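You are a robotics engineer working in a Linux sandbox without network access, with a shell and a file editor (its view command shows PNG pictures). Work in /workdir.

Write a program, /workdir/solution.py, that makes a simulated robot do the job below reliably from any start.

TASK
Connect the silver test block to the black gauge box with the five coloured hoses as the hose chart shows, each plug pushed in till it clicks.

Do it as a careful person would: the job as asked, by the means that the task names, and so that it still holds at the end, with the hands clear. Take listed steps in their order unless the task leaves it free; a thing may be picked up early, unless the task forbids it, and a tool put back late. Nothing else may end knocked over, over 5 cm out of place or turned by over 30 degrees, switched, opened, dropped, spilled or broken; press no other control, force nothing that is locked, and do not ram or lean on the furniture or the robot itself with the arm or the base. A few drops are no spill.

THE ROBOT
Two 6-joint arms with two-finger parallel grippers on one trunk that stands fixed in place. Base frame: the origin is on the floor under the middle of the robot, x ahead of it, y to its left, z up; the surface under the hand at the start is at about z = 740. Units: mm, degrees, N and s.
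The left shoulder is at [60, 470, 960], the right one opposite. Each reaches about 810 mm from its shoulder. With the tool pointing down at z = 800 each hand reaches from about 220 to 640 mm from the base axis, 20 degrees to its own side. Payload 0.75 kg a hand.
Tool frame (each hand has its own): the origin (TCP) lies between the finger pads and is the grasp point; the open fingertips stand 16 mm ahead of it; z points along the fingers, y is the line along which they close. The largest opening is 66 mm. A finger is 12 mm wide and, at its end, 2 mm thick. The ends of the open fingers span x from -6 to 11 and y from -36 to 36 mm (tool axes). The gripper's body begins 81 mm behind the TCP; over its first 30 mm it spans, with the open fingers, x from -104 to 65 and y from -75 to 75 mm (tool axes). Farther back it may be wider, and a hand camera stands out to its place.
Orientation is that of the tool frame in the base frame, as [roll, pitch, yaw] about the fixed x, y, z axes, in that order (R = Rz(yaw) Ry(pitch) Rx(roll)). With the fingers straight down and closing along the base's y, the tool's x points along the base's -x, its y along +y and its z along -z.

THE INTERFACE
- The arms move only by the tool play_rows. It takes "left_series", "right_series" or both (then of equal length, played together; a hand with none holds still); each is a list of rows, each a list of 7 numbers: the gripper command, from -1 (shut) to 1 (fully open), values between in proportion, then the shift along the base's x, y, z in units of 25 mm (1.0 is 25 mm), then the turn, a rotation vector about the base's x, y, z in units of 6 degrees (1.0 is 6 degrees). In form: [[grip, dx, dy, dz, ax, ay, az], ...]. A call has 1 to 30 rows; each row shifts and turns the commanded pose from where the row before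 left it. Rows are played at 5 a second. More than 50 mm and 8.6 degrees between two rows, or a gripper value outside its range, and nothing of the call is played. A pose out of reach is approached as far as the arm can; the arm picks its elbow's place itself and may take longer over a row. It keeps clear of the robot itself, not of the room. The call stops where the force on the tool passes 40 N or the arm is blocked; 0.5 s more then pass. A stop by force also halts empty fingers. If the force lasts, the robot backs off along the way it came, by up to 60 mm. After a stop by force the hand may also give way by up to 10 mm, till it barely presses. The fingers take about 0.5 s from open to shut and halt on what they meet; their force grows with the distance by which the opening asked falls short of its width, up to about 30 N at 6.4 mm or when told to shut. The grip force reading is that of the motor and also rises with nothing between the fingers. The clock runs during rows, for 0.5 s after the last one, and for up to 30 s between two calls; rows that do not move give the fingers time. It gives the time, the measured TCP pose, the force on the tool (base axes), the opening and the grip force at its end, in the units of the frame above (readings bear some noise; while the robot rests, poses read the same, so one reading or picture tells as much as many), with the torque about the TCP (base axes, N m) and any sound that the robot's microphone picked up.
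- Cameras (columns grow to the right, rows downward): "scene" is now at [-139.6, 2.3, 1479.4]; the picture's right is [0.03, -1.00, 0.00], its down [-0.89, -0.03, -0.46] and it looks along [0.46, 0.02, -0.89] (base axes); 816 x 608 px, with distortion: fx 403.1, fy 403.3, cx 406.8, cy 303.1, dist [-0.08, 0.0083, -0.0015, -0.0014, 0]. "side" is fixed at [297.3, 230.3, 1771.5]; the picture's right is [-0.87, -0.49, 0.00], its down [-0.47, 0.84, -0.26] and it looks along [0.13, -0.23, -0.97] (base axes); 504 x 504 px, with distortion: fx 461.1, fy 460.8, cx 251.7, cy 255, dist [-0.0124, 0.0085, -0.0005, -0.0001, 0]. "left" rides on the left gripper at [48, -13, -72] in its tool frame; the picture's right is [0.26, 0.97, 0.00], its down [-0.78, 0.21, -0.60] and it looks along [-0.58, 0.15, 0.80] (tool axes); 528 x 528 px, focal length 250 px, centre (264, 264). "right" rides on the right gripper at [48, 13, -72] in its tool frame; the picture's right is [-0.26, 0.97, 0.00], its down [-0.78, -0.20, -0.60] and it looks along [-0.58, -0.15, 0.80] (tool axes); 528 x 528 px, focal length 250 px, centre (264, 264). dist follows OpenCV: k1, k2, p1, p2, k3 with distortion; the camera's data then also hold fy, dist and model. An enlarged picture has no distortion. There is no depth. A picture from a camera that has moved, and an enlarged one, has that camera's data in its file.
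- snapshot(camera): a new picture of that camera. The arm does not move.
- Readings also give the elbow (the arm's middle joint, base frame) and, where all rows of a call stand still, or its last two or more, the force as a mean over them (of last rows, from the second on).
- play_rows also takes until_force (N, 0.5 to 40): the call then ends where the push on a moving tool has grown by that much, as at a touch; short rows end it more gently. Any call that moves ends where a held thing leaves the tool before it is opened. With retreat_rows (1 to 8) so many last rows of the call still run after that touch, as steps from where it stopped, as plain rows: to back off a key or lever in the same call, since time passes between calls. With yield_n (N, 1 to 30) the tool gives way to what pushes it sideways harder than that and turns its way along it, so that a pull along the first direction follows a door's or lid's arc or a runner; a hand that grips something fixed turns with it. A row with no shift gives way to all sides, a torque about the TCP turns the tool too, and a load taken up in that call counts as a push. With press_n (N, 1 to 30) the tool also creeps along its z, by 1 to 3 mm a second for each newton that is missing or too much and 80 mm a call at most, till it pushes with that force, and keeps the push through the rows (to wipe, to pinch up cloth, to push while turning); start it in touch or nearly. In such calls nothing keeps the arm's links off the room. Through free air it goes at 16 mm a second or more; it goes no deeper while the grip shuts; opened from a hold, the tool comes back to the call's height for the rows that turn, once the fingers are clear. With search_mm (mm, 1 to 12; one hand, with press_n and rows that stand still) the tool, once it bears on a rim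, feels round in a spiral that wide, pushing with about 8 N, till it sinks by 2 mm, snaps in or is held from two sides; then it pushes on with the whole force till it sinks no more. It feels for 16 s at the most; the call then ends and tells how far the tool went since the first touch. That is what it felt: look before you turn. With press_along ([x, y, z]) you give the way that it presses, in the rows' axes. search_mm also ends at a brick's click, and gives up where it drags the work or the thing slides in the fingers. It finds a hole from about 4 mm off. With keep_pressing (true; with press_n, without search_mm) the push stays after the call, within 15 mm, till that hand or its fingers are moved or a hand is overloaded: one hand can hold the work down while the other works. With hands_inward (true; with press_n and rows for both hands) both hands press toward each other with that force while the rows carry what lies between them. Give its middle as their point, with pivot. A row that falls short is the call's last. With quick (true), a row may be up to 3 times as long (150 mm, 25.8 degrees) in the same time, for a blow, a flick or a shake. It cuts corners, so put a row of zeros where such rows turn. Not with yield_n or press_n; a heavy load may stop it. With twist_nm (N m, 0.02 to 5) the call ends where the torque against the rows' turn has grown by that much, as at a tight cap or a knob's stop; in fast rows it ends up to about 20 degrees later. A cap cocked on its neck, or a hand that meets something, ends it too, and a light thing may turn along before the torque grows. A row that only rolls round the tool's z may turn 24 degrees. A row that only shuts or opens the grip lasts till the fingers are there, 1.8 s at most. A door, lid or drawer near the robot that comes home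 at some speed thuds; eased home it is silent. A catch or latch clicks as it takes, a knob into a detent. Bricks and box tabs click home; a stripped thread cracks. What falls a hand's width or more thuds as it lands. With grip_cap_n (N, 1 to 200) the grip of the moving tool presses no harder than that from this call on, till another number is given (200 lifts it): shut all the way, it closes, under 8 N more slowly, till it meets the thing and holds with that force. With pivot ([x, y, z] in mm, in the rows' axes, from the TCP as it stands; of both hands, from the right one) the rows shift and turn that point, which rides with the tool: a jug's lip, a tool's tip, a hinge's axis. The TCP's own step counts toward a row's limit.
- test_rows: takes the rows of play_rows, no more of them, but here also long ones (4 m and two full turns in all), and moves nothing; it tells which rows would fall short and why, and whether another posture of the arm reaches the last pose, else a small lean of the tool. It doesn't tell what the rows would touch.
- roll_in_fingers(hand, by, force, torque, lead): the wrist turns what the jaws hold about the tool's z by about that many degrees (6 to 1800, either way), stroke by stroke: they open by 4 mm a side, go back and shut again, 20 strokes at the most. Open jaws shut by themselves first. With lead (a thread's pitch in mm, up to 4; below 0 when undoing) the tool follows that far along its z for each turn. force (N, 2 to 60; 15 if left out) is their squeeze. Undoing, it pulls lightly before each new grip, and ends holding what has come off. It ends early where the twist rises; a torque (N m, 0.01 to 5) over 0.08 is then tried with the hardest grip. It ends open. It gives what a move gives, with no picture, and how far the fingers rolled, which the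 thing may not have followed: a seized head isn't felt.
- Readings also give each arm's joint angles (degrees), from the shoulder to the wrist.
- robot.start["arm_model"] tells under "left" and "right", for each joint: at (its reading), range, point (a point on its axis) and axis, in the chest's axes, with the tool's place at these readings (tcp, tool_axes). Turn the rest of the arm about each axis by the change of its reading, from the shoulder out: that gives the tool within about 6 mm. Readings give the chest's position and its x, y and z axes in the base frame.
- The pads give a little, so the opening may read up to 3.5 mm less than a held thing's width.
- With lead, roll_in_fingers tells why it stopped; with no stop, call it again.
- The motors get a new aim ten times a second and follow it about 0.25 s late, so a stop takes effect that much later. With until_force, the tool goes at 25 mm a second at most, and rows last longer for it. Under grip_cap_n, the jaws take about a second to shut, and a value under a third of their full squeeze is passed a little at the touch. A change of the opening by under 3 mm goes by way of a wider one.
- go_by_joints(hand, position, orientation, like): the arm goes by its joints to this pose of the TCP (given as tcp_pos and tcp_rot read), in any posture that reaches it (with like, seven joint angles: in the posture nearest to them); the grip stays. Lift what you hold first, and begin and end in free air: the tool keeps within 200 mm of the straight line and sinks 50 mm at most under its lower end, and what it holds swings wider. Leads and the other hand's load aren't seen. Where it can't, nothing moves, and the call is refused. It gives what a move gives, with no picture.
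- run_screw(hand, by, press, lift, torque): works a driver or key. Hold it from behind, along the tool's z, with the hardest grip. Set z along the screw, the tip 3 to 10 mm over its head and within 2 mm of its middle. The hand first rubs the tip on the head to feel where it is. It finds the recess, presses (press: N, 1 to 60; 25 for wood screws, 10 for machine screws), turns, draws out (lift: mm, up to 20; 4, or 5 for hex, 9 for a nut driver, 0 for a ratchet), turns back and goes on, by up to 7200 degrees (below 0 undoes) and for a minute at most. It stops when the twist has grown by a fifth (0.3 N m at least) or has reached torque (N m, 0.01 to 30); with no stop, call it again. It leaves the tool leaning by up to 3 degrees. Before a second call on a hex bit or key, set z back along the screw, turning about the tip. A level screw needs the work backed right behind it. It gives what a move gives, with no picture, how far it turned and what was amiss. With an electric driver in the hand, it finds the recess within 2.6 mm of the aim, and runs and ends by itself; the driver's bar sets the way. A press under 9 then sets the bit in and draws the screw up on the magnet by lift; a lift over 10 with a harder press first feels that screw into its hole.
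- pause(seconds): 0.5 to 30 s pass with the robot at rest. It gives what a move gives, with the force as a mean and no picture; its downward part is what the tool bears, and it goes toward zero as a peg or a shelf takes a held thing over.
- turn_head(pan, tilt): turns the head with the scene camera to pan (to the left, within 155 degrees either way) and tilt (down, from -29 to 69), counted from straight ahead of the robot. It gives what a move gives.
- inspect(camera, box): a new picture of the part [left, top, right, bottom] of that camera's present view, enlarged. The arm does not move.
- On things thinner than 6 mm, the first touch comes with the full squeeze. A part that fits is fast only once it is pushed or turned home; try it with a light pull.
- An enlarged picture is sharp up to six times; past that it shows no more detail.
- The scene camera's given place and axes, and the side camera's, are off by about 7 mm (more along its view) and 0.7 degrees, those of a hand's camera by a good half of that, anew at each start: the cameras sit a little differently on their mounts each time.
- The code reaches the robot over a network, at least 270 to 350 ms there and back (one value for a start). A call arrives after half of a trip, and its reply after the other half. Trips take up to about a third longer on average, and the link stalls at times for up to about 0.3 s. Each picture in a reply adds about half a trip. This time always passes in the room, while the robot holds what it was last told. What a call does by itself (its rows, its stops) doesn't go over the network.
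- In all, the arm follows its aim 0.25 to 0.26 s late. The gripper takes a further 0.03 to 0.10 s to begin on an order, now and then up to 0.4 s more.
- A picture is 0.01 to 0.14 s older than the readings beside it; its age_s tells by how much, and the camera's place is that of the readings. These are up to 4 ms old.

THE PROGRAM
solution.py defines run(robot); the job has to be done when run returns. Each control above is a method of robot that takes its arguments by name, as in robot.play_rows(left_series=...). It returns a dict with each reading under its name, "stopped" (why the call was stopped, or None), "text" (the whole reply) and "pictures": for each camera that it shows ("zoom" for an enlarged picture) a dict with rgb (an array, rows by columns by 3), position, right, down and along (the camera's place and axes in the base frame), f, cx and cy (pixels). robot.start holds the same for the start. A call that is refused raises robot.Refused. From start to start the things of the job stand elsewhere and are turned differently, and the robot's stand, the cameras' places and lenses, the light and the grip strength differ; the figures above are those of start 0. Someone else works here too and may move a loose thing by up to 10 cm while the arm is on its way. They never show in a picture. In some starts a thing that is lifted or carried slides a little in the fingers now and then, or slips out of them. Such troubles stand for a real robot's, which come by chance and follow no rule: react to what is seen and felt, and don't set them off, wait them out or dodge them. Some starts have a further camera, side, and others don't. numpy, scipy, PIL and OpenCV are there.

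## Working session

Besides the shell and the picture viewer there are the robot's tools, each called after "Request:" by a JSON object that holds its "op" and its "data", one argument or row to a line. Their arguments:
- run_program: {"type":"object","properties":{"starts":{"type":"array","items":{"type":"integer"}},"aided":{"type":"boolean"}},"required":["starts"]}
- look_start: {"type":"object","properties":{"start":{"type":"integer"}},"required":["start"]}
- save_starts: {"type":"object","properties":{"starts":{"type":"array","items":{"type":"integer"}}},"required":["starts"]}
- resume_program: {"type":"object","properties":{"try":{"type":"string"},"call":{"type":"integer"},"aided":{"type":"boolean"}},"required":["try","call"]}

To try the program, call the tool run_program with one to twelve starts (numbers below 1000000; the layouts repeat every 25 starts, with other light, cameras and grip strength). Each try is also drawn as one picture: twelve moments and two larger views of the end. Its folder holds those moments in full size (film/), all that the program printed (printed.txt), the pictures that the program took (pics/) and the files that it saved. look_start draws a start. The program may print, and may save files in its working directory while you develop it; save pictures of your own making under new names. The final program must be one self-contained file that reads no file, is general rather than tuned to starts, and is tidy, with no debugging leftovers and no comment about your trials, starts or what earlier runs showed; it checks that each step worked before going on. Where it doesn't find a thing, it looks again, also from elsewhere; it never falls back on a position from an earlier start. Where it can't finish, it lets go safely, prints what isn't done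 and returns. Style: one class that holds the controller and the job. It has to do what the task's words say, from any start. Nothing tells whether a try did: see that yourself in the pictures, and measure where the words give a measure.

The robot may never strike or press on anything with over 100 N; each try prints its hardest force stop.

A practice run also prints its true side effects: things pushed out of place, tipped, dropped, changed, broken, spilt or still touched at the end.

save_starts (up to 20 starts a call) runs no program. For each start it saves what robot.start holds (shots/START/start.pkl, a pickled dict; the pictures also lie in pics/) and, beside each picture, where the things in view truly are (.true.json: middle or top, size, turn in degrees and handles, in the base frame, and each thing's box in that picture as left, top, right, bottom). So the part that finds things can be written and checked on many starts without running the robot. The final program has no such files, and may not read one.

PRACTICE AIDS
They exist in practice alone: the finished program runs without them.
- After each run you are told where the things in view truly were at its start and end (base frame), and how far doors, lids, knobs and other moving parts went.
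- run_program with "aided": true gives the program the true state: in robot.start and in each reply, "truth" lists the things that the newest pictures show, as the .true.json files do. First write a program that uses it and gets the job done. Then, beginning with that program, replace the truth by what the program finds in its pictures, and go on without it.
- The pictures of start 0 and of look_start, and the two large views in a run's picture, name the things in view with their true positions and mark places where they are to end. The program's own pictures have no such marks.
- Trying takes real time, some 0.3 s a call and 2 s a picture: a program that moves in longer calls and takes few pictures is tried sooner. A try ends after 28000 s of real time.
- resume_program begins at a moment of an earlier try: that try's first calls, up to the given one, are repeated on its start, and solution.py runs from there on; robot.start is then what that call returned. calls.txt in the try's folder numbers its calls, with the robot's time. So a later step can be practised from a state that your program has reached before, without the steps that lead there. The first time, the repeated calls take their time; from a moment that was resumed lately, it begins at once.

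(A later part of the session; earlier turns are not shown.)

```bash
cd /workdir; cat src/a_head.py src/b_geo.py
```

```text
"""Connects the test block to the gauge box with the five hoses of the hose chart.

Each hose is taken by both plugs: the left hand serves the block, the right hand the gauge
box. The scene camera finds boxes and hoses; the hand cameras measure plug and socket.
Lengths are in mm, forces in N, and angles in degrees except for those of the joints.
"""
from collections import Counter
from itertools import permutations
from types import SimpleNamespace

import cv2
import numpy as np
from scipy import ndimage, sparse
from scipy.sparse.csgraph import dijkstra
from scipy.spatial.distance import cdist
from scipy.spatial.transform import Rotation

HANDS = ("left", "right")
SIDE = {"left": 1, "right": -1}
OTHER = {"left": "right", "right": "left"}
BOX_NAME = {"left": "test block", "right": "gauge box"}
COLOURS = ("blue", "green", "red", "yellow", "white")
CHART = {"blue": (0, 0), "green": (1, 2), "red": (2, 1), "yellow": (3, 4), "white": (4, 3)}

BENCH = 740.0
LYING_Z = BENCH + 8.5                       # axis of a plug that lies on the bench
HOSE_Z = BENCH + 3.3
SOCKET_Z = BENCH + 36.0
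CARRY_Z = BENCH + 85.0
SOCKET_PITCH = {"left": 50.0, "right": 55.0}
BOX_SIZE = {"left": (80.0, 276.0), "right": (90.0, 290.0)}
HEXAGON, PIN_TIP = 12.77, 24.4              # from the middle of the plug's hexagon to its ends
SEAT = 7.4                                  # depth of the pin at the catch
HOSE_LENGTH = 500.0
PAD_X, FINGER_TIP = 2.5, 16.0               # middle and end of the fingers, tool axes
FULL_OPENING, GRASP_OPENING, NARROW_OPENING = 66.0, 28.0, 22.0
GRASP_BACK = 1.5                            # pads behind the middle of the hexagon
PITCH = 22.0                                # lean of the tool that keeps the fingers off the box
HOSE_PITCH = 10.0
LAY_YAWS = (80, 50, 20)                     # outward from straight ahead, of a plug that is put down
GRASP_DEPTH = 5.0                           # fingertips below the axis of a held plug
IN_HAND = np.array([PAD_X - GRASP_BACK, 0, FINGER_TIP - GRASP_DEPTH])
ROUNDS = 24

PLAY = np.radians([0.15, 1.15, 0.43, 0.17, 0.26, 0.17])     # half the friction band of each joint
STIFFNESS = np.array([100.0, 95.0, 190.0, 40.0, 90.0, 60.0])  # N m per radian
WRIST, ARM = 200.0, 606.0                   # from the TCP to the wrist, and on to the shoulder
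LONGEST_SPAN = 580.0                        # of the wrist from the shoulder, with the elbow still bent

MAP_CORNER = np.array([160.0, -540.0])      # top view of the bench, one cell a mm
MAP_SIZE = (590, 1080)
UP = np.array([0.0, 0.0, 1.0])


# ---------------------------------------------------------------- geometry

def ramp(x, start, end):
    return np.clip((x - start) / (end - start), 0, 1)


def unit(v):
    return v / np.maximum(np.linalg.norm(v, axis=-1, keepdims=True), 1e-9)


def turn(rotvec):
    return Rotation.from_rotvec(rotvec).as_matrix()


def turn_between(before, after):
    return Rotation.from_matrix(after @ before.T).as_rotvec()


def turn_onto(a, b):
    """The smallest rotation that takes direction a to direction b."""
    normal = np.cross(a, b)
    return turn(unit(normal) * np.arctan2(np.linalg.norm(normal), a @ b))


def heading(yaw, roll=0.0):
    """Axes whose x is level and points along yaw."""
    return Rotation.from_euler("ZX", [yaw, roll], degrees=True).as_matrix()


def rolls(angles):
    return turn(np.outer(np.radians(angles), [1, 0, 0]))


def yaw_of(direction):
    return np.degrees(np.arctan2(direction[1], direction[0]))


def tool_axes(yaw, pitch=0.0, roll=0.0):
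    """Fingers down round a plug that points along yaw; pitch leans them toward its pin."""
    return heading(yaw, roll) @ turn([0, np.radians(180 - pitch), 0])


def lattice(*ranges):
    return np.stack(np.meshgrid(*ranges, indexing="ij"), -1).reshape(-1, len(ranges)).astype(float)


def distance(a, b):
    return np.linalg.norm(np.asarray(a)[..., :2] - np.asarray(b)[..., :2], axis=-1)


def length_of(course):
    return distance(course[1:], course[:-1]).sum()


def hose_loop(starts, outwards):
    """How a hose will lie whose ends leave these places in these directions."""
    part = np.linspace(0, 1, 60)[:, None]
    for handle in range(60, 400, 10):
        a, d = starts
        b, c = starts + handle * outwards
        loop = (1 - part) ** 3 * a + 3 * part * (1 - part) * ((1 - part) * b + part * c) + part ** 3 * d
        if length_of(loop) > HOSE_LENGTH:
            break
    return loop


def make_arm(model, chest):
    used = [i for i, axis in enumerate(model["axis"]) if np.any(axis)]
    return SimpleNamespace(
        used=used, at=np.radians(model["at"])[used], range=np.radians(model["range"])[used],
        points=np.array(model["point"])[used] + chest, axes=unit(np.array(model["axis"])[used]),
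        tcp=np.array(model["tcp"]) + chest,
        tool=Rotation.from_matrix(np.transpose(model["tool_axes"])).as_matrix())


def forward(arm, joints):
    """Place and axes of the tool, and the Jacobian."""
    rot, shift, axes, points = np.eye(3), np.zeros(3), [], []
    for axis, point, step in zip(arm.axes, arm.points, turn(arm.axes * (joints - arm.at)[:, None])):
        axes.append(rot @ axis)
        points.append(rot @ point + shift)
        shift = shift + rot @ (point - step @ point)
        rot = rot @ step
    tcp = rot @ arm.tcp + shift
    return tcp, rot @ arm.tool, np.c_[np.cross(axes, tcp - np.array(points)), axes].T


def inverse(arm, pos, axes, joints):
    weight = np.array([1, 1, 1, WRIST, WRIST, WRIST])
    for _ in range(40):
        now, rot, jacobian = forward(arm, joints)
        jacobian = jacobian * weight[:, None]
        error = np.r_[pos - now, turn_between(rot, axes)] * weight
        step = np.linalg.solve(jacobian.T @ jacobian + 25 * np.eye(6), jacobian.T @ error)
        joints = joints + step * min(1, 0.3 / max(abs(step).max(), 1e-9))
        if abs(step).max() < 1e-6:
            break
    return joints


def wrist_span(arm, pos, axes):
    return np.linalg.norm(pos - WRIST * axes[:, 2] - arm.points[1], axis=-1)


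def leaned(arm, pos, axes):
    """These axes, leaned away from the shoulder as far as is needed to reach pos."""
    for _ in range(140):
        if wrist_span(arm, pos, axes) < LONGEST_SPAN:
            break
        axes = turn(np.radians(0.5) * unit(np.cross(axes[:, 2], pos - arm.points[1]))) @ axes
    return axes
```

```bash
cd /workdir; cat src/c_vis.py
```

```text
# ---------------------------------------------------------------- pictures

def log_colours(rgb):
    """Red and blue against green, and the brightness, all as logarithms."""
    logs = np.log(np.maximum(cv2.GaussianBlur(rgb, (0, 0), 1.0) - np.float32([0, 2, 11]), 8))
    return np.dstack([logs[..., 0] - logs[..., 1], logs[..., 2] - logs[..., 1], logs[..., 1]])


def mat_colour(picture):
    """The colour of the green mat, which all other colours of that camera are measured from."""
    tones = log_colours(picture["rgb"].astype(np.float32))[::2, ::2].reshape(-1, 3)
    red, blue, light = tones.T
    tones = tones[(red + blue < -0.25) & (red < -0.02) & (blue < -0.1) & (light > 3.8)]
    mat = np.median(tones, 0)
    for _ in range(3):
        near = tones[np.linalg.norm(tones[:, :2] - mat[:2], axis=1) < 0.08]
        mat = np.r_[np.median(near[:, :2], 0), np.percentile(near[:, 2], 70)]
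    return mat.astype(np.float32)


def make_view(picture, mat):
    rgb = picture["rgb"].astype(np.float32)
    axes = np.transpose([picture["right"], picture["down"], picture["along"]])
    return SimpleNamespace(
        rgb=rgb, tones=log_colours(rgb) - mat, clear=np.ones(rgb.shape[:2], np.float32),
        pos=np.array(picture["position"], float), axes=Rotation.from_matrix(axes).as_matrix(),
        f=picture["f"], centre=np.array([picture["cx"], picture["cy"]]) - 0.5)


def likeness(tones, colour):
    red, blue, light = tones[..., 0], tones[..., 1], tones[..., 2]
    if colour == "red":
        return ramp(red, 0.45, 0.8) * ramp(blue, -0.35, -0.2)
    if colour == "yellow":
        return ramp(-blue, 0.33, 0.65) * ramp(red, 0.85, 0.65) * ramp(red, -0.2, 0)
    if colour == "green":
        return ramp(-0.8 * red - 0.6 * blue, 0.06, 0.26) * ramp(red, 0, -0.08)
    if colour == "blue":
        return ramp(0.83 * blue - 0.55 * red, 0.3, 0.52)
    if colour == "brass":
        return np.clip(-blue / 0.35, -1, 2.5)
    neutral = ramp(np.hypot(red - 0.15, blue - 0.15), 0.17, 0.1)
    return neutral * (ramp(light, 0.15, 0.45) if colour == "bright" else ramp(light, -0.45, 0.05))


def project(view, points):
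    seen = (points - view.pos) @ view.axes
    return seen[..., :2] / np.maximum(seen[..., 2:], 1) * view.f + view.centre


def sample(image, pixels):
    pixels = pixels.astype(np.float32)
    return cv2.remap(image, pixels[..., 0], pixels[..., 1], cv2.INTER_LINEAR)


def disc(radius):
    return cv2.getStructuringElement(cv2.MORPH_ELLIPSE, (2 * round(radius) + 1,) * 2)


def frame_round(view, points, square=False):
    """The box of a camera's plain view that holds these points."""
    pixels = project(view, np.array(points, float))
    size = np.array(view.rgb.shape[1::-1])
    span = np.minimum(np.full(2, max(*np.ptp(pixels, axis=0), 88)) if square else np.ptp(pixels, axis=0), size)
    low = np.clip((pixels.min(0) + pixels.max(0) - span) / 2, 0, size - span)
    return [int(v) for v in np.r_[low, low.astype(int) + span.astype(int)]]


def hide(view, corners):
    """Marks what the convex body with these corners covers."""
    hull = cv2.convexHull(np.round(project(view, corners)).astype(np.int32))
    cv2.fillConvexPoly(view.clear, hull, 0)


# ---------------------------------------------------------------- top views of the bench

def top_view(views, height, corner=MAP_CORNER, size=MAP_SIZE, axes=np.eye(3), origin=np.zeros(3)):
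    """Colours on a level plane, indexed by x and y; axes and origin place the views' frame."""
    cells = lattice(np.arange(size[0]) + corner[0], np.arange(size[1]) + corner[1], [height])
    cells = ((cells - origin) @ axes).reshape(*size, 3)
    tones = np.zeros((*size, 3), np.float32)
    for view in views:
        pixels = project(view, cells)
        seen = sample(view.clear, pixels) > 0.99
        tones[seen] = sample(view.tones, pixels)[seen]
    return tones


def read_map(image, cells):
    return ndimage.map_coordinates(image, np.moveaxis(cells, -1, 0), order=1)


def box_marks(hand):
    """Height, colour, place from the middle socket and weight of what marks out a box."""
    row = np.c_[np.zeros(5), SOCKET_PITCH[hand] * np.arange(-2, 3)]
    circle = np.array([heading(angle)[:2, 0] for angle in range(0, 360, 30)])

    def rings(middles, radius):
        return (middles[:, None] + radius * circle).reshape(-1, 2)

    marks = [(SOCKET_Z, "brass", rings(row, 7), 0.3), (SOCKET_Z, "brass", rings(row, 14), -0.3)]
    if hand == "right":
        dials = row + [57, 0]
        return marks + [(BENCH + 73, "bright", rings(dials, 18), 1),
                        (BENCH + 73, "bright", rings(dials, 28), -1)]
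    return marks + [(BENCH + 66, "blue", lattice([55, 67], range(-72, 73, 6)), 1),
                    (BENCH + 66, "blue", lattice([49, 73], range(-72, 73, 6)), -0.6),
                    (BENCH + 66, "blue", lattice([57, 65], [-86, -80, 80, 86]), -0.5),
                    (BENCH + 66, "blue", lattice([57, 65], [-72, -67, 67, 72]), 0.5),
                    (BENCH + 66, "white", lattice([25, 35, 45], range(-120, 121, 20)), 0.3)]


def find_box(views, hand):
    """The middle socket and the axes of the box that this hand serves, or None."""
    marks = box_marks(hand)
    planes = {height: top_view(views, height) for height, *_ in marks}
    layers = [(likeness(planes[height], colour), spots, weight / len(spots))
              for height, colour, spots, weight in marks]
    coarse = [cv2.GaussianBlur(image, (0, 0), 2)[::3, ::3] for image, *_ in layers]
    best = (-np.inf,)
    for yaw in range(-45, 46, 3):
        total = 0
        for image, (_, spots, weight) in zip(coarse, layers):
            kernel = np.zeros((121, 121), np.float32)
            np.add.at(kernel, tuple(np.round(spots @ heading(yaw)[:2, :2].T / 3 + 60).astype(int).T), weight)
            total = total + cv2.filter2D(image, -1, kernel, borderType=cv2.BORDER_CONSTANT)
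        best = max(best, (total.max(), *3 * np.array(np.unravel_index(total.argmax(), total.shape)), yaw))
    pose = np.array(best[1:], float)
    for step in (1.5, 1.0, 0.5, 0.25):
        poses = pose + step * lattice(*[range(-2, 3)] * 3) * [1, 1, 0.6]
        rots = np.array([heading(yaw)[:2, :2].T for yaw in poses[:, 2]])
        total = sum(weight * read_map(image, spots @ rots + poses[:, None, :2]).sum(1)
                    for image, spots, weight in layers)
        pose = poses[total.argmax()]
    note("box", hand, pose[:2] + MAP_CORNER, pose[2], best[0], total.max())  #dbg
    if total.max() < 0.6:
        return None
    return SimpleNamespace(pos=np.r_[pose[:2] + MAP_CORNER, SOCKET_Z], axes=heading(pose[2]))


def thin_parts(image):
    return image - cv2.morphologyEx(image, cv2.MORPH_OPEN, disc(7))


def find_plugs(image, corner):
    """Thick blobs of one colour with a hose behind them, the most plug-like first."""
    thin = thin_parts(image)
    image = (image + cv2.morphologyEx(image, cv2.MORPH_CLOSE, disc(6))) / 2
    blurred = cv2.GaussianBlur(image, (0, 0), 5) - cv2.GaussianBlur(image, (0, 0), 16)
    peaks = np.argwhere((blurred == ndimage.maximum_filter(blurred, 13)) & (blurred > 0.3))
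    yaws = np.arange(-180, 180, 5)
    rots = np.array([heading(yaw)[:2, :2].T for yaw in yaws])
    core, flanks = lattice(range(-11, 12, 4), [-6, -2, 2, 6]), lattice(range(-11, 12, 4), [-12.5, 12.5])
    ends = lattice([-18, 18], [-6, -3, 3, 6])
    behind = lattice(range(-30, -61, -6), np.linspace(-1, 1, 15))
    behind[:, 1] *= 0.55 * (-behind[:, 0] - 22)
    plugs = []
    for peak in sorted(peaks, key=lambda cell: -blurred[tuple(cell)])[:25]:
        middles = peak + lattice(*[range(-4, 5, 2)] * 2)

        def seen(spots, where=image):
            return read_map(where, (spots @ rots)[None] + middles[:, None, None])

        hose = seen(behind, thin).reshape(len(middles), len(yaws), -1, 15).max(-1).mean(-1)
        shape = seen(core).mean(-1) - 0.7 * seen(flanks).mean(-1) - 0.5 * seen(ends).mean(-1)
        score = shape + 0.4 * hose
        i, j = np.unravel_index(score.argmax(), score.shape)
        if shape[i, j] > 0.3:
            plugs.append(SimpleNamespace(pos=np.r_[middles[i] + corner, LYING_Z], yaw=float(yaws[j]),
                                         score=score[i, j], hose=hose[i, j]))
    return sorted(plugs, key=lambda plug: -plug.score)


def cell_of(places):
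    """Map indices of places on the bench."""
    cells = np.clip(np.round(np.asarray(places)[..., :2] - MAP_CORNER), 0, np.array(MAP_SIZE) - 1)
    return tuple(np.moveaxis(cells.astype(int), -1, 0))


def hull_of(cells):
    """The convex part of the map that these cells span."""
    return cv2.fillConvexPoly(np.zeros(MAP_SIZE, np.uint8), cv2.convexHull(cells[:, ::-1].astype(np.int32)), 1) > 0


def trace_hose(seen, hidden):
    """The longest course along what is seen of a hose, passing where it may lie hidden."""
    seen, hidden = seen[::2, ::2], hidden[::2, ::2]
    cost = np.where(seen > 0.45, 2 - seen, np.where(hidden, 3.0, 30.0))
    index = np.arange(cost.size).reshape(cost.shape)
    links = [(index[:-1], index[1:], 1), (index[:, :-1], index[:, 1:], 1),
             (index[:-1, :-1], index[1:, 1:], 1.41), (index[1:, :-1], index[:-1, 1:], 1.41)]
    source, target = (np.concatenate([link[k].ravel() for link in links]) for k in (0, 1))
    length = np.concatenate([np.full(link[0].size, link[2]) for link in links])
    graph = sparse.csr_matrix((length * (cost.flat[source] + cost.flat[target]), (source, target)),
                              shape=(cost.size, cost.size))
    pieces, count = ndimage.label(seen > 0.45, np.ones((3, 3)))
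    if not count:
        return np.zeros((0, 2))
    end = np.flatnonzero(pieces == 1 + np.bincount(pieces.ravel())[1:].argmax())[0]
    for _ in range(3):
        total, before = dijkstra(graph, directed=False, indices=end, return_predecessors=True, limit=2000)
        gain, reached = np.zeros(cost.size), np.flatnonzero(np.isfinite(total))
        for cell in reached[np.argsort(total[reached])[1:]]:
            gain[cell] = gain[before[cell]] + (1 if cost.flat[cell] < 2 else -0.07 * cost.flat[cell])
        end = gain.argmax()
    chain = [end]
    while before[chain[-1]] >= 0:
        chain.append(before[chain[-1]])
    course = 2.0 * np.transpose(np.unravel_index(chain, cost.shape)) + MAP_CORNER
    return ndimage.uniform_filter1d(course, 5, axis=0, mode="nearest")


def map_bench(views, boxes):
    """Where each colour lies on the open bench, where a hose may lie hidden, and what is bare mat."""
    tones = top_view(views, LYING_Z)
    bare = (np.hypot(tones[..., 0], tones[..., 1]) < 0.09) & tones.any(2)
    pieces = ndimage.label(cv2.morphologyEx(bare.astype(np.uint8), cv2.MORPH_OPEN, disc(6)))[0]
    mat = np.argwhere(np.isin(pieces, 1 + np.flatnonzero(np.bincount(pieces.ravel())[1:] > 5000)))
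    bench = ndimage.binary_erosion(hull_of(mat), disc(2))
    places = lattice(*map(range, MAP_SIZE)).reshape(*MAP_SIZE, 2) + MAP_CORNER
    free, roomy = np.ones(MAP_SIZE, bool), np.ones(MAP_SIZE, bool)
    for hand, box in boxes.items():
        depth, width = np.moveaxis((places - box.pos[:2]) @ box.axes[:2, :2], -1, 0)
        beyond = abs(width) - BOX_SIZE[hand][1] / 2
        free &= (depth < 125) | (beyond > 150)
        roomy &= (depth < -45) | (beyond > 150)
        corners = box.pos + lattice([-3, BOX_SIZE[hand][0]], np.array([-0.5, 0.5]) * BOX_SIZE[hand][1], [-36, 32]) @ box.axes.T
        eye = views[0].pos
        shadow = eye + (corners - eye) * (LYING_Z - eye[2]) / (corners[:, 2:] - eye[2])
        free &= ~ndimage.binary_dilation(hull_of(np.transpose(cell_of(np.vstack([shadow, corners])))), disc(3))
        free &= (depth < 0) | (beyond > 0)
    maps = {colour: likeness(tones, "bright" if colour == "white" else colour) * (bench & free) for colour in COLOURS}
    return SimpleNamespace(maps=maps, hidden=free & ~(bench & bare),
                           bare=ndimage.binary_closing(bare, disc(1)) & bench & roomy)


# ---------------------------------------------------------------- fitting outlines in hand views
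# An outline gives, for an eye in the thing's own axes, points on its visible edges, their
# tangents, and the way out of the thing (zero on edges that lie within its silhouette).

def plug_outline(eye):
    """The hexagon and the ferrule of a plug, x toward the pin."""
    along, rows = np.array([1.0, 0, 0]), []
    faces = rolls(range(0, 360, 60))
    facing = [(face[:, 1] @ eye - 7.5) / np.linalg.norm(eye) for face in faces]
    for i, face in enumerate(faces):
        normal, across = face[:, 1], face[:, 2]
        shown = [facing[i] > 0.1, facing[(i + 1) % 6] > 0.1]
        if any(shown):
            outward = (normal + faces[(i + 1) % 6][:, 1]) * (not all(shown))
            rows += [(7.5 * normal + 4.33 * across + x * along, along, outward) for x in np.linspace(-11.5, 11.5, 15)]
        ends = {1: along, -1: 0 * along} if shown[0] else {-1: normal} if -0.45 < facing[i] < 0 else {}
        for end, outward in ends.items():
            for w in np.linspace(-3.6, 3.6, 9):
                radius = np.hypot(7.5, w)
                rows.append((7.5 * normal + w * across + end * (HEXAGON - 0.55 * (radius - 7.5)) * along,
                             across - end * 0.55 * w / radius * along, outward))
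    for x, radius, arc, count in ((-14.88, 5.95, 100, 25), (-15.88, 4.35, 70, 11), (-23.88, 4.4, 70, 13)):
        for face in rolls(np.degrees(np.arctan2(eye[2], eye[1])) + np.linspace(-arc, arc, count)):
            rows.append((radius * face[:, 1] + x * along, face[:, 2], -face[:, 1] * (radius > 5)))
    return np.transpose(rows, (1, 0, 2))


def socket_outline(_eye):
    """The brass hexagon round a socket, x into the box."""
    faces = rolls(range(0, 360, 60))
    return np.transpose([(radius * (0.866 * face[:, 1] + w * face[:, 2]), face[:, 2], out * face[:, 1])
                         for face in faces for radius, out, count in ((10.05, 1, 12), (5.0, -1, 6))
                         for w in np.linspace(-0.4, 0.4, count)], (1, 0, 2))


def finger_outline(eye):
    """The ends of both fingers when fully open, tool axes."""
    rows = []
    near = np.sign(eye[1])
    for side, tip, skew, front, slope, back in ((near, 32.43, -0.08, -3.41, 0.08, 8.18),
                                                (-near, 33.48, -0.16, -1.19, 0.21, 8.32)):
        for start, way, outward, steps in (
                ([0, side * tip, FINGER_TIP], [1, side * skew, 0], [0, -side, 1], np.linspace(-3.5, 3.5, 8)),
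                ([front, side * 33, FINGER_TIP], [-slope, 0, -1], [-1, -side, 0], np.linspace(3, 28, 14)),
                ([back, side * 35, FINGER_TIP], [0.21, side * 0.4, -1], [1, 0, 1], np.linspace(2, 22, 14))):
            rows += [(start + step * np.array(way), way, outward) for step in steps]
    return np.transpose(np.array(rows, float), (1, 0, 2))


def finger_points(opening, side):
    """Points all over one finger, tool axes."""
    return np.array([[x, side * y, FINGER_TIP - up] for up in range(0, 71, 7)
                     for x in np.linspace(-3.5 - 0.38 * up, 8.5 + 0.21 * up, 3)
                     for y in (opening / 2 + 0.2 + 0.05 * up, opening / 2 + 2.5 + 0.4 * up)])


def hand_points(opening):
    """Points of both fingers and of the gripper's body, tool axes."""
    return np.vstack([finger_points(opening, 1), finger_points(opening, -1),
                      lattice([-20, 20], [-75, 75], [-81]), lattice([-104, 65], [-22, 22], [-81])])


def drawn(view, outline, pos, axes):
    """An outline's points, their pixels, their normals in the picture, and which are on the rim."""
    points, tangents, outward = outline(axes.T @ (view.pos - pos))
    pixels = project(view, points @ axes.T + pos)
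    tangents = unit(project(view, (points + 0.1 * tangents) @ axes.T + pos) - pixels)
    normals = np.c_[-tangents[:, 1], tangents[:, 0]]
    side = np.sum((project(view, (points + 0.1 * outward) @ axes.T + pos) - pixels) * normals, 1)
    return points, pixels, normals * np.where(side < 0, -1, 1)[:, None], outward.any(1)


def find_edges(view, mask, pixels, normals, rim, span, trust):
    """The best edge within span pixels of each point, and how sure it is; trust if off the mask's."""
    offsets = np.arange(-span - 5, span + 6.0)
    lines = pixels[:, None] + offsets[:, None] * normals[:, None]
    sideways = (normals[:, ::-1] * [1, -1])[:, None]
    profile = np.mean([sample(view.rgb, lines + k * sideways) for k in (-3, -1.5, 0, 1.5, 3)], 0)
    inside = np.mean([sample(mask, lines + k * sideways) for k in (-2, 0, 2)], 0)
    clear = ndimage.minimum_filter1d(sample(view.clear, lines), 9, axis=1)
    slope = np.linalg.norm(ndimage.gaussian_filter1d(profile, 1.0, axis=1, order=1, mode="nearest"), axis=2)
    within, beyond = ((np.roll(inside, 3 * k, 1) + np.roll(inside, 4 * k, 1)) / 2 for k in (1, -1))
    fitting = np.where(rim[:, None], np.clip(1.5 * (within - beyond), trust, 1), 1)
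    peak = (slope >= np.roll(slope, 1, 1)) & (slope >= np.roll(slope, -1, 1)) & (abs(offsets) <= span)
    sure = slope / (slope + 1.5) * fitting * peak * clear
    i = np.arange(len(pixels))
    j = np.clip((sure * (1 - 0.5 * (offsets / (span + 6)) ** 2)).argmax(1), 1, len(offsets) - 2)
    a, b, c = slope[i, j - 1], slope[i, j], slope[i, j + 1]
    shift = offsets[j] + np.clip(0.5 * (a - c) / np.minimum(a - 2 * b + c, -1e-6), -0.5, 0.5)
    return pixels + shift[:, None] * normals, sure[i, j]


def places_round(view, pos, reach, depths):
    """A grid of places across the line of sight to pos."""
    steps = np.arange(-reach, reach + 0.1, 1.0)
    return pos + lattice(steps, steps, depths) @ (turn_onto(view.axes[:, 2], unit(pos - view.pos)) @ view.axes).T


def best_overlap(view, outline, mask, pos, axes, reach):
    """The place within reach of pos where the outline's rim best encloses the mask."""
    points, _, normals, rim = drawn(view, outline, pos, axes)
    places = places_round(view, pos, reach, [-6, 0, 6])
    pixels = project(view, places[:, None] + points[rim] @ axes.T)
    margin = normals[rim] * 1.1 * view.f / ((pos - view.pos) @ view.axes[:, 2])
    inner, outer = pixels - margin, pixels + margin
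    step = np.clip(sample(mask, inner) - sample(mask, outer), -1, 1)
    return places[(step * sample(view.clear, inner) * sample(view.clear, outer)).sum(1).argmax()]


def edge_maps(view, blur):
    """For each of twelve directions, how near each pixel is to an edge that faces that way."""
    smooth = cv2.GaussianBlur(view.rgb, (0, 0), 1.3)
    by_row, by_column = np.gradient(smooth, axis=(0, 1))
    xx, xy, yy = ((a * b).sum(2) for a, b in ((by_column, by_column), (by_column, by_row), (by_row, by_row)))
    maps = []
    for angle in np.radians(range(0, 360, 30)):
        power = np.maximum(2 * ((xx - yy) * np.cos(angle) + 2 * xy * np.sin(angle)) - xx - yy, 0).astype(np.float32)
        maps.append(cv2.GaussianBlur(cv2.dilate(power / (power + 1.5), disc(blur)), (0, 0), blur) * view.clear)
    return np.array(maps)


def fit(view, outline, mask, pos, axes, spread, reach=0, spans=(1.6, 1.0, 0.6, 0.35, 0.25), trust=0.0):
    """Fits an outline to the picture; spread is how far off (mm, degrees) pos and axes may be."""
    prior = 1 / np.r_[spread[:3], np.radians(spread[3:])] ** 2
    first_pos, first_axes = pos, axes
    if reach:
        pos = best_overlap(view, outline, mask, pos, axes, reach)
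    scale = view.f / ((pos - view.pos) @ view.axes[:, 2])
    for span in np.maximum(np.round(scale * np.array(spans)), 3):
        points, pixels, normals, rim = drawn(view, outline, pos, axes)
        edges, sure = find_edges(view, mask, pixels, normals, rim, span, trust)

        def misses(change):
            moved = points @ (axes @ turn(change[3:])).T + pos + first_axes @ change[:3]
            return np.sum((project(view, moved) - edges) * normals, 1)

        for _ in range(5):
            miss = misses(np.zeros(6))
            jacobian = np.transpose([(misses(1e-4 * e) - miss) / 1e-4 for e in np.eye(6)])
            weight = 0.3 * sure / (max(0.5, span / 6) ** 2 + miss ** 2)
            strayed = np.r_[first_axes.T @ (pos - first_pos), turn_between(np.eye(3), first_axes.T @ axes)]
            normal = jacobian.T @ (jacobian * weight[:, None]) + np.diag(prior)
            change = -np.linalg.solve(normal, jacobian.T @ (weight * miss) + prior * strayed)
            pos, axes = pos + first_axes @ change[:3], axes @ turn(change[3:])
    support = sure / (1 + (misses(np.zeros(6)) / 0.8) ** 2)
    shown = sample(view.clear, pixels[None]).mean()
    return SimpleNamespace(pos=pos, axes=axes, shown=shown, quality=support.mean() / max(shown, 0.3),
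                           points=points, support=support, sd=np.sqrt(np.diag(np.linalg.inv(normal))),  #dbg
                           )


def fit_plug(view, colour, pos, axes):
    return fit(view, plug_outline, likeness(view.tones, colour), pos, axes, [4, 4, 4, 10, 6, 6],
               spans=(0.8, 0.5, 0.35, 0.25), trust=0.5)


def seek_plug(view, colour, pos, axes, reach, yaws, tilts):
    """The best fit of a plug within reach of pos, turned from axes by these angles and at any roll."""
    keep(view, colour, pos, axes, reach, yaws, tilts)  #dbg
    edges = edge_maps(view, 0.3 * view.f / np.linalg.norm(pos - view.pos))
    places = places_round(view, pos, reach, [-8, -4, 0, 4, 8])
    tinted = sample(likeness(view.tones, colour),
                    project(view, places[:, None] + lattice([-9, -3, 3, 9], [-3, 3], [3]) @ axes.T)).mean(1)
    places = places[tinted >= 0.5 * tinted.max()]
    seen = ((places - view.pos) @ view.axes).astype(np.float32)
    starts = []
    for turned in axes @ Rotation.from_euler("ZYX", lattice(yaws, tilts, range(0, 60, 12)), degrees=True).as_matrix():
        points, _, normals, _ = (part[::2] for part in drawn(view, plug_outline, pos, turned))
        direction = np.round(np.arctan2(normals[:, 1], normals[:, 0]) * 12 / np.pi).astype(int) % 12
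        x, y, z = seen.T[:, :, None] + (points @ turned.T @ view.axes).T[:, None].astype(np.float32)
        column, row = (np.clip(u * view.f / z + centre + 0.5, 0, size - 1).astype(int)
                       for u, centre, size in zip((x, y), view.centre, edges.shape[:0:-1]))
        scores = edges[direction, row, column].mean(1)
        starts.append((scores.max(), places[scores.argmax()], turned))
    starts.sort(key=lambda start: -start[0])
    return max((fit_plug(view, colour, *start[1:]) for start in starts[:6]), key=lambda found: found.quality)


def find_row(view, pitch, pos, axes):
    """Middle and direction of a row of five sockets that is known to within some cm and degrees; or None."""
    radius = 8 * view.f / np.linalg.norm(pos - view.pos)
    brass = cv2.morphologyEx(np.clip(likeness(view.tones, "brass"), -0.2, 0.8), cv2.MORPH_CLOSE, disc(0.8 * radius))
    blobs = cv2.GaussianBlur(brass, (0, 0), 0.6 * radius) - cv2.GaussianBlur(brass, (0, 0), 1.4 * radius)
    blobs = np.tanh(np.maximum(blobs, 0) / 0.3) * view.clear
    marks, weights = pitch * np.arange(-2, 2.1, 0.5), np.resize([1 / 5, -1 / 4], 9)
    best = np.zeros(5)
    for step, reach in ((4.0, 11), (1.5, 4), (0.5, 4)):
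        places = best[:3] + step * lattice(*[range(-reach, reach + 1)] * 3)
        choices = []
        for angles in best[3:] + 0.6 * step * lattice(*[range(-4, 5)] * 2):
            row = np.outer(marks, axes @ heading(*angles)[:, 1])
            scores = sample(blobs, project(view, pos + places[:, None] + row)) @ weights
            scores -= 0.02 * (np.sum(places ** 2, 1) / 30 ** 2 + np.sum(angles ** 2) / 6 ** 2)
            choices.append((scores.max(), *places[scores.argmax()], *angles))
        score, best = max(choices)[0], np.array(max(choices)[1:])
    note("row", score, best)  #dbg
    return (pos + best[:3], axes @ heading(*best[3:])[:, 1]) if score > 0.3 else None
```

```bash
cd /workdir; sed -n 1,400p src/d_job.py
```

```text
# ---------------------------------------------------------------- the job

class HoseJob:
    """Moves the arms, looks, and connects one hose after the other."""

    def __init__(self, robot):
        self.robot = robot
        start = robot.start
        chest = np.array(start["chest position"])
        self.arms = {hand: make_arm(start["arm_model"][hand], chest) for hand in HANDS}
        self.pose, self.joints, self.clicks = {}, {}, 0
        self.read(start)
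        self.aim = dict(self.joints)            # where the motors are pulling each joint
        self.opening = dict.fromkeys(HANDS, FULL_OPENING)
        self.mat, self.camera = {}, {}
        for hand in HANDS:
            pos, axes = self.pose[hand]
            camera = self.camera[hand] = make_view(start["pictures"][hand], 0)
            camera.pos, camera.axes = axes.T @ (camera.pos - pos), axes.T @ camera.axes
            camera.listed_pos = camera.pos
        self.skew = {hand: np.eye(3) for hand in HANDS}         # true tool axes within the read ones
        self.offset = {hand: np.zeros(3) for hand in HANDS}     # a hand's places less the survey's
        self.boxes, self.held, self.latched = {}, {}, set()
        self.setbacks = Counter()
        self.misses, self.fumbles = Counter(), Counter()        # failed grasps of each plug, and of its hose

    # ------------------------------------------------------------ moving

    def read(self, reply):
        self.reply = reply
        self.listen(reply)
        for hand, arm in self.arms.items():
            self.pose[hand] = (np.array(reply[f"{hand}_tcp_pos"]),
                               Rotation.from_euler("xyz", reply[f"{hand}_tcp_rot"], degrees=True).as_matrix())
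            self.joints[hand] = inverse(arm, *self.pose[hand], np.radians(reply[f"{hand}_joint angles"])[arm.used])

    def listen(self, reply):
        self.clicks += any(word in str(reply.get("heard")) for word in ("snap", "click"))

    def row(self, hand, before, after):
        return [float(v) for v in (2 * self.opening[hand] / FULL_OPENING - 1, *(after[0] - before[0]) / 25,
                                   *np.degrees(turn_between(before[1], after[1])) / 6)]

    def play(self, paths, rest=1):
        """Leads each hand's aim through its poses; False if the arms were stopped or fell short."""
        paths = {hand: path + path[-1:] * rest for hand, path in paths.items()}
        rows = {hand: [self.row(hand, *pair) for pair in zip(path, path[1:])] for hand, path in paths.items()}
        for first in range(0, max(map(len, rows.values())), 30):
            self.read(self.robot.play_rows(**{f"{hand}_series": rows[hand][first:first + 30] for hand in rows}))
            if self.reply["stopped"]:
                note("STOPPED", self.reply["stopped"])  #dbg
                self.aim.update({hand: self.joints[hand] for hand in paths})
            if "out of reach" in self.reply["text"]: note("SHORT", [k + str(v) for k, v in self.reply.items() if "out of reach" in k])  #dbg
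            if self.reply["stopped"] or "out of reach" in self.reply["text"]:
                return False
        return True

    def aimed(self, hand, aim=None):
        return forward(self.arms[hand], self.aim[hand] if aim is None else aim)[:2]

    def settle_aim(self, hand, aim, ways):
        """After a free move, a joint that has turned trails its aim by its friction band."""
        joints = self.joints[hand]
        self.aim[hand] = joints + np.where(ways != 0, PLAY * ways, np.clip(aim - joints, -PLAY, PLAY))

    def line(self, hand, joints, goal, count):
        """Joint angles along a straight move that starts and ends gently."""
        arm = self.arms[hand]
        pos, axes, _ = forward(arm, joints)
        short = turn_between(axes, goal[1])
        for swing in (short, short - 2 * np.pi * unit(short)):
            path = [joints]
            for part in np.linspace(0, 1, count + 1)[1:]:
                part = (part + part * part * (3 - 2 * part)) / 2
                place = pos + part * (goal[0] - pos)
                path.append(inverse(arm, place, leaned(arm, place, turn(part * swing) @ axes), path[-1]))
            if abs(path[-1][5]) < arm.range[5, 1] + np.radians(15):
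                break
        return list(np.clip(path[1:], *(arm.range + np.radians([1.5, -1.5])).T))

    def move(self, *stages, step=30.0):
        """Moves the hands through free air; each stage gives a pose for every hand that moves."""
        tracks = {hand: [self.joints[hand]] for hand in stages[0]}
        for stage in stages:
            count = 1
            for hand, (pos, axes) in stage.items():
                now = self.aimed(hand, tracks[hand][-1])
                swing = np.degrees(np.linalg.norm(turn_between(now[1], axes)))
                count = max(count, np.linalg.norm(pos - now[0]) / step, swing / (5.5 if swing < 110 else 3.0))
            for hand, goal in stage.items():
                tracks[hand] += self.line(hand, tracks[hand][-1], goal, int(np.ceil(count)))
        aims, ways = {}, {}
        for hand, track in tracks.items():
            lead = np.clip(self.aim[hand] - track[0], -PLAY, PLAY)
            aims[hand], ways[hand] = [self.aim[hand]], np.zeros(6)
            for i, (before, after) in enumerate(zip(track, track[1:])):
                turning = abs(after - before) * len(track) > np.radians(0.15)
                ways[hand] = np.where(turning, np.sign(after - before), ways[hand])
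                wanted = np.where(ways[hand] != 0, PLAY * ways[hand], lead)
                if i == 0:
                    lead = wanted
                    aims[hand].append(before + lead)
                lead = lead + np.clip(wanted - lead, -0.5 * PLAY, 0.5 * PLAY) if i < len(track) - 2 else wanted
                aims[hand].append(after + lead)
        arrived = self.play(self.thinned({hand: [self.aimed(hand, aim) for aim in aims[hand]] for hand in aims}))
        if self.reply["stopped"]:
            return False
        for hand in aims:
            self.settle_aim(hand, aims[hand][-1], ways[hand])
            note("  move", hand, stages[-1][hand][0], "err", self.pose[hand][0] - stages[-1][hand][0], np.degrees(turn_between(stages[-1][hand][1], self.pose[hand][1])))  #dbg
        return arrived or (len(stages) > 1 and self.move(*stages[1:], step=step))

    @staticmethod
    def thinned(paths):
        """The same paths, with more poses where a step is too long for one row."""
        result = {hand: path[:1] for hand, path in paths.items()}
        for i in range(1, len(next(iter(paths.values())))):
            steps = {hand: (path[i][0] - path[i - 1][0], turn_between(path[i - 1][1], path[i][1]))
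                     for hand, path in paths.items()}
            count = int(max(max(np.linalg.norm(shift) / 48, np.degrees(np.linalg.norm(swing)) / 8.3)
                            for shift, swing in steps.values())) + 1
            for hand, (shift, swing) in steps.items():
                pos, axes = paths[hand][i - 1]
                result[hand] += [(pos + shift * k / count, turn(swing * k / count) @ axes) for k in range(1, count + 1)]
        return result

    def joint_step(self, hand, shift):
        """The joints' part in a short shift; rather than raise the shoulder, the tool tilts."""
        jacobian = forward(self.arms[hand], self.joints[hand])[2] * np.c_[[1, 1, 1, 40, 40, 40]]
        change = np.linalg.lstsq(jacobian, np.r_[shift, 0, 0, 0], rcond=1e-3)[0]
        if change[1] < 0:
            change = np.linalg.lstsq(jacobian * [1, 0, 1, 1, 1, 1], np.r_[shift, 0, 0, 0], rcond=1e-3)[0]
        return change

    def step_aim(self, hand, change):
        """The aims that turn the joints by change against their friction, and the ways they turn."""
        joints = self.joints[hand]
        ways = np.sign(change) * (abs(change) > np.radians(0.03))
        return np.where(ways != 0, joints + change + PLAY * ways, self.aim[hand]), ways

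    def glide(self, hand, goal):
        """A short, exact shift through free air."""
        shift = goal - self.pose[hand][0]
        aim, ways = self.step_aim(hand, self.joint_step(hand, shift))
        if self.pull_joints({hand: aim}, int(np.linalg.norm(shift) / 3) + 1):
            self.settle_aim(hand, aim, ways)
        note("  glide", hand, shift @ self.boxes[hand].axes, "err", (self.pose[hand][0] - goal) @ self.boxes[hand].axes, ways.astype(int))  #dbg

    def pull_joints(self, aims, rows=1):
        """Sets the motors' aims outright, as is needed to push with a known force."""
        paths = {hand: [self.aimed(hand, step) for step in np.linspace(self.aim[hand], aim, rows + 1)]
                 for hand, aim in aims.items()}
        self.aim.update(aims)
        return self.play(self.thinned(paths))

    def relax(self, hands):
        self.pull_joints({hand: self.joints[hand] for hand in hands})

    def touch(self, hand, way, most):
        """Moves the fingertips by short steps till they meet something; False if they do not."""
        for _ in range(int(most / 2.5)):
            start = self.pose[hand][0]
            self.glide(hand, start + 2.5 * way)
            if (self.pose[hand][0] - start) @ way < 1.2:
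                return True
        return False

    def grip(self, hands, opening):
        self.opening.update(dict.fromkeys(hands, opening))
        self.play({hand: [self.pose[hand]] for hand in hands})

    def in_reach(self, hand, pos, axes):
        """Whether the hand can go there, also with its aim leading it by some mm."""
        reply = self.robot.test_rows(**{f"{hand}_series": [self.row(hand, self.pose[hand], (pos - [3, 0, 8], axes))]})
        return "every row is in reach" in reply["text"]

    def park(self, hands=HANDS):
        """Takes the hands up and out of the scene camera's view."""
        self.move({hand: (np.r_[self.pose[hand][0][:2], max(self.pose[hand][0][2], BENCH + 150)], self.pose[hand][1])
                   for hand in hands},
                  {hand: (np.array([300, 470 * SIDE[hand], 980]), tool_axes(45 * SIDE[hand])) for hand in hands},
                  step=38)

    # ------------------------------------------------------------ looking

    def picture(self, camera, box=None):
        reply = self.robot.inspect(camera=camera, box=box) if box else self.robot.snapshot(camera=camera)
        self.listen(reply)
        return reply["pictures"]["zoom" if box else camera]

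    def look(self, hand, points=None):
        """A view of the hand's camera in tool axes, enlarged to these points."""
        camera = self.camera[hand]
        view = make_view(self.picture(hand, None if points is None else frame_round(camera, points, True)),
                         self.mat[hand])
        axes = view.axes @ camera.axes.T
        self.pose[hand] = (view.pos - axes @ camera.listed_pos, axes)
        self.joints[hand] = inverse(self.arms[hand], *self.pose[hand], self.joints[hand])
        view.pos, view.axes = camera.pos, camera.axes
        return view

    def hide_fingers(self, view, hand):
        for side in (1, -1):
            hide(view, finger_points(self.reply[f"{hand}_finger_gap"], side))
        return view

    def calibrate(self):
        """Finds from the open fingers where each hand camera truly sits."""
        for spot in ([350, 190, 900], [320, 120, 870], [380, 60, 930]):
            hands = [hand for hand in HANDS if hand not in self.mat]
            if not hands:
                return
            self.move({hand: (np.multiply(spot, [1, SIDE[hand], 1]) + [0, 60 * SIDE[hand], 0],
                              tool_axes(-45 * SIDE[hand], 25)) for hand in hands}, step=38)
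            for hand in hands:
                picture, camera = self.picture(hand), self.camera[hand]
                mat = mat_colour(picture)
                view = make_view(picture, mat)
                view.pos, view.axes = camera.listed_pos, camera.axes
                light = np.log(cv2.GaussianBlur(view.rgb.mean(2), (0, 0), 1) + 5)
                on_fingers = project(view, finger_outline(view.pos)[0] * [1, 1.2, 1] - [0, 0, 12])
                dark = np.median(sample(light, on_fingers[None]))
                found = fit(view, finger_outline, ramp(light, dark + 0.55, dark + 0.25), np.zeros(3), np.eye(3),
                            [6, 6, 6, 0.3, 0.3, 0.3], reach=9)
                note("mount", hand, found.pos, found.quality, mat); shot(view, found)  #dbg
                if found.quality > 0.4:
                    camera.pos, self.mat[hand] = camera.listed_pos - found.pos, mat
                camera.mat = mat
        self.mat = {**{hand: self.camera[hand].mat for hand in HANDS}, **self.mat}

    def survey(self):
        """Finds the boxes and maps the bench with the scene camera; False if a box is not found."""
        for pan, tilt in ((0, 52), (8, 47), (-8, 57)):
            if "scene" not in self.camera:
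                self.read(self.robot.turn_head(pan=pan, tilt=tilt))
                self.camera["scene"] = make_view(self.picture("scene"), 0)
            pictures = [self.picture("scene", frame_round(self.camera["scene"],
                                                          lattice([190, 700], ys, [BENCH, BENCH + 70])))
                        for ys in ([480, -20], [20, -500])]
            self.mat.setdefault("scene", mat_colour(pictures[1]))
            views = [make_view(picture, self.mat["scene"]) for picture in pictures]
            boxes = {hand: find_box(views, hand) for hand in HANDS}
            if all(boxes.values()):
                self.boxes, self.bench = boxes, map_bench(views, boxes)
                tones = top_view(views, SOCKET_Z)
                self.latched = {end for end in self.latched if self.in_socket(tones, *end)}
                return True
            del self.camera["scene"]
        return False

    def sight_sockets(self):
        """Relates each hand's readings to the survey, by the row of sockets that it serves."""
        hands = list(HANDS)
        for back, height in ((40, 95), (10, 110), (70, 100)):
            if hands:
                self.move({hand: (box.pos + box.axes @ [-back, 0, height], tool_axes(yaw_of(box.axes[:, 0]), PITCH))
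                           for hand, box in self.boxes.items() if hand in hands})
            for hand in list(hands):
                view, box = self.hide_fingers(self.look(hand), hand), self.boxes[hand]
                pos, axes = self.pose[hand]
                row = find_row(view, SOCKET_PITCH[hand], (box.pos - pos) @ axes, axes.T @ box.axes)
                if row:
                    self.skew[hand] = turn_onto(row[1], box.axes[:, 1] @ axes)
                    self.offset[hand] = pos + self.true_axes(hand) @ row[0] - box.pos
                    note("offset", hand, self.offset[hand])  #dbg
                    hands.remove(hand)

    def socket(self, hand, colour):
        """The socket that the chart gives to this hose, as surveyed."""
        box = self.boxes[hand]
        return box.pos + box.axes[:, 1] * SOCKET_PITCH[hand] * (2 - CHART[colour][HANDS.index(hand)])

    def in_socket(self, tones, colour, hand):
        body = lattice(range(-22, -5, 3), range(-6, 7, 2), [0]) @ self.boxes[hand].axes.T + self.socket(hand, colour)
        seen = likeness(tones[cell_of(body)], colour).mean()
        if seen < 0.6: note("GONE", colour, hand, seen)  #dbg
        return seen > 0.42

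    def open_ends(self, colour):
        return [hand for hand in HANDS if (colour, hand) not in self.latched]

    def find_hose(self, colour):
        """Its course from left to right, its loose plugs by hand, and the colours lying on each part."""
        maps, ends = self.bench.maps, self.open_ends(colour)
        course = trace_hose(thin_parts(maps[colour]), self.bench.hidden)
        if len(course) < 25:
            return None
        tips = course[[0, -1]]
        leftness = tips[:, 1] if len(ends) == 2 else (SIDE[ends[0]] * distance(tips, self.socket(OTHER[ends[0]], colour)))
        course = course if leftness[0] > leftness[1] else course[::-1]
        best = {}
        for plug in find_plugs(maps[colour], MAP_CORNER):
            away = distance(course[[0, -1]], plug.pos)
            hand, rank = HANDS[away.argmin()], plug.score - 0.25 * (away.min() > 45)
            if hand in ends and rank > best.get(hand, (0.9,))[0]:
                best[hand] = rank, plug
        plugs = {hand: plug for hand, (_, plug) in best.items()}

        def lying_on(places, least):
            cells = cell_of(places)
            return {other for other in COLOURS if other != colour
                    and np.sum((maps[other][cells] > 0.5) & (maps[colour][cells] < 0.4)) >= least}

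        for plug in plugs.values():
            plug.under = lying_on(lattice(range(-10, 9, 2), range(-6, 7, 2)) @ heading(plug.yaw)[:2, :2].T
                                  + plug.pos[:2], 6)
        hose = SimpleNamespace(course=course, plugs=plugs, under=lying_on(course[20:-20], 2))
        note("hose", colour, round(length_of(course)), hose.under, [(h, p.pos[:2], p.yaw, round(p.score, 2), p.under) for h, p in plugs.items()])  #dbg
        return hose

    # ------------------------------------------------------------ picking up

    def posture(self, hand, colour):
        """Pitch and roll of the tool at a socket: as upright as reach allows, with the wrist well bent."""
        inward = self.boxes[hand].axes[:, 0]
        plug = self.socket(hand, colour) + self.offset[hand] - 15 * inward

        def cost(lean):
            fingers = tool_axes(yaw_of(inward), *lean)[:, 2]
            reach = plug - (WRIST + 10) * fingers - self.arms[hand].points[1]
            span = np.linalg.norm(reach)
            forearm = turn(unit(np.cross(UP, reach)) * np.arccos(min(span / ARM, 1))) @ unit(reach)
            bend = np.degrees(np.arccos(forearm @ fingers))
            return (((lean[0] - PITCH) / 6) ** 2 + (lean[1] / 18) ** 2 + (max(0, span - 530) / 12) ** 2
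                    + (max(0, 30 - bend) / 3) ** 2)

        return min(lattice(np.arange(PITCH, 33, 2), range(-42, 43, 2)), key=cost)

    def collides(self, points, latched):
        """Whether any of these surveyed places is in a box or in one of these plugs."""
        for hand, box in self.boxes.items():
            depth, width, height = ((points - box.pos) @ box.axes).T
            if np.any((depth > -2) & (depth < BOX_SIZE[hand][0] + 4) & (abs(width) < BOX_SIZE[hand][1] / 2 + 4)
                      & (height < 34)):
                return True
        return any(np.all(abs((points - self.socket(hand, colour)) @ self.boxes[hand].axes) < [42, 11, 12], 1).any()
                   for colour, hand in latched)

    def grasps(self, hand, place, direction, pitch, latched):
        """Shift, axes and opening of the clear grasps of a surveyed plug or hose, the most upright first."""
        pitch = pitch + np.clip(np.degrees(np.arcsin(direction[2])), -10, 10)
        for twist, lean in lattice([0, -10, 10], [0, 8, 14, 20, 26, 32, -8, -14, -19, -24, -30]):
            axes = tool_axes(yaw_of(direction) + twist, pitch, lean * np.sign(direction[1]))
            if wrist_span(self.arms[hand], place + self.offset[hand] - axes @ IN_HAND, axes) > LONGEST_SPAN - 5:
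                continue
            for opening in (GRASP_OPENING, NARROW_OPENING)[int(abs(lean) > 15):]:
                points = place + (hand_points(opening) - IN_HAND) @ axes.T
                lift = UP * max(0, BENCH - points[:, 2].min())
                if not self.collides(points + lift, latched):
                    yield lift - axes @ IN_HAND, axes, opening
                    break

    def grasp_pose(self, hand, place, seen, direction, pitch):
        """The first clear grasp in reach of what the survey has at place and the hand has seen; or None."""
        for shift, axes, opening in self.grasps(hand, place, direction, pitch, self.latched):
            if self.in_reach(hand, seen + shift, axes):
                note("  grasp", hand, axes[:, 2], opening)  #dbg
                return SimpleNamespace(pos=seen + shift, axes=axes, opening=opening)
        return None

    def hover(self, places):
        """Takes hands, with their fingers apart, above surveyed places given with a yaw and a pitch."""
        self.opening.update(dict.fromkeys(places, GRASP_OPENING))
        above = {hand: (np.maximum(pos + self.offset[hand] - 15 * heading(yaw)[:, 0], [260, -np.inf, LYING_Z + 75]),
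                        tool_axes(yaw, pitch)) for hand, (pos, yaw, pitch) in places.items()}
        return self.move({hand: (pos + 60 * UP, axes) for hand, (pos, axes) in above.items()}, above)

    def look_down(self, hand, place, reach):
        """A view of the bench round a place, and the corner and colours of its top view."""
        pos, axes = self.pose[hand]
        view = self.look(hand, (place + lattice([-reach, reach], [-reach, reach], [0]) - pos) @ axes)
        pos, axes = self.pose[hand]
        corner = np.round(place[:2]) - 120
        return view, corner, top_view([self.hide_fingers(view, hand)], place[2], corner, (240, 240), axes, pos)

    def spot_plug(self, hand, colour, surveyed):
        """The surveyed plug as the hand above it sees it; or None."""
        guess, way = surveyed.pos + self.offset[hand], heading(surveyed.yaw)[:, 0]
        view, corner, tones = self.look_down(hand, guess, 55)
        plugs = [plug for plug in find_plugs(likeness(tones, colour), corner) if distance(plug.pos, guess) < 55]
        note("spot", hand, [(p.pos[:2] - guess[:2], p.yaw, round(p.score, 2), round(p.hose, 2)) for p in plugs])  #dbg
        for plug in plugs[:2]:
            yaws = [plug.yaw, plug.yaw + 180] + [surveyed.yaw] * int(abs(heading(plug.yaw)[:, 0] @ way) < 0.98)
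            found = max((self.measure_plug(hand, colour, view, np.r_[plug.pos[:2], guess[2]], yaw) for yaw in yaws),
                        key=lambda found: found.quality + 0.03 * found.axes[:, 0] @ way)
            if found.quality > 0.45:
                return found
        return None

    def measure_plug(self, hand, colour, view, guess, yaw):
        """Fits a lying plug whose place is known to within some mm."""
        pos, axes = self.pose[hand]
        found = seek_plug(view, colour, (guess - pos) @ axes, axes.T @ heading(yaw), 8, range(-10, 11, 5), [-6, 0, 6])
        note("lying", hand, pos + axes @ found.pos, pos + axes @ found.pos - guess, "yaw", yaw_of(axes @ found.axes[:, 0]), "rel", found.pos, self.pitch_in_hand(found), "q", found.quality); shot(view, found)  #dbg
        return SimpleNamespace(pos=pos + axes @ found.pos, axes=axes @ found.axes, quality=found.quality)

    def close_in(self, colour, plugs, lying, pitch):
        """Brings the open fingers round the plugs, looking on the way; returns the hands that failed."""
        hands, off = list(plugs), {}
        for height in (22, 0, 0, 0):
```

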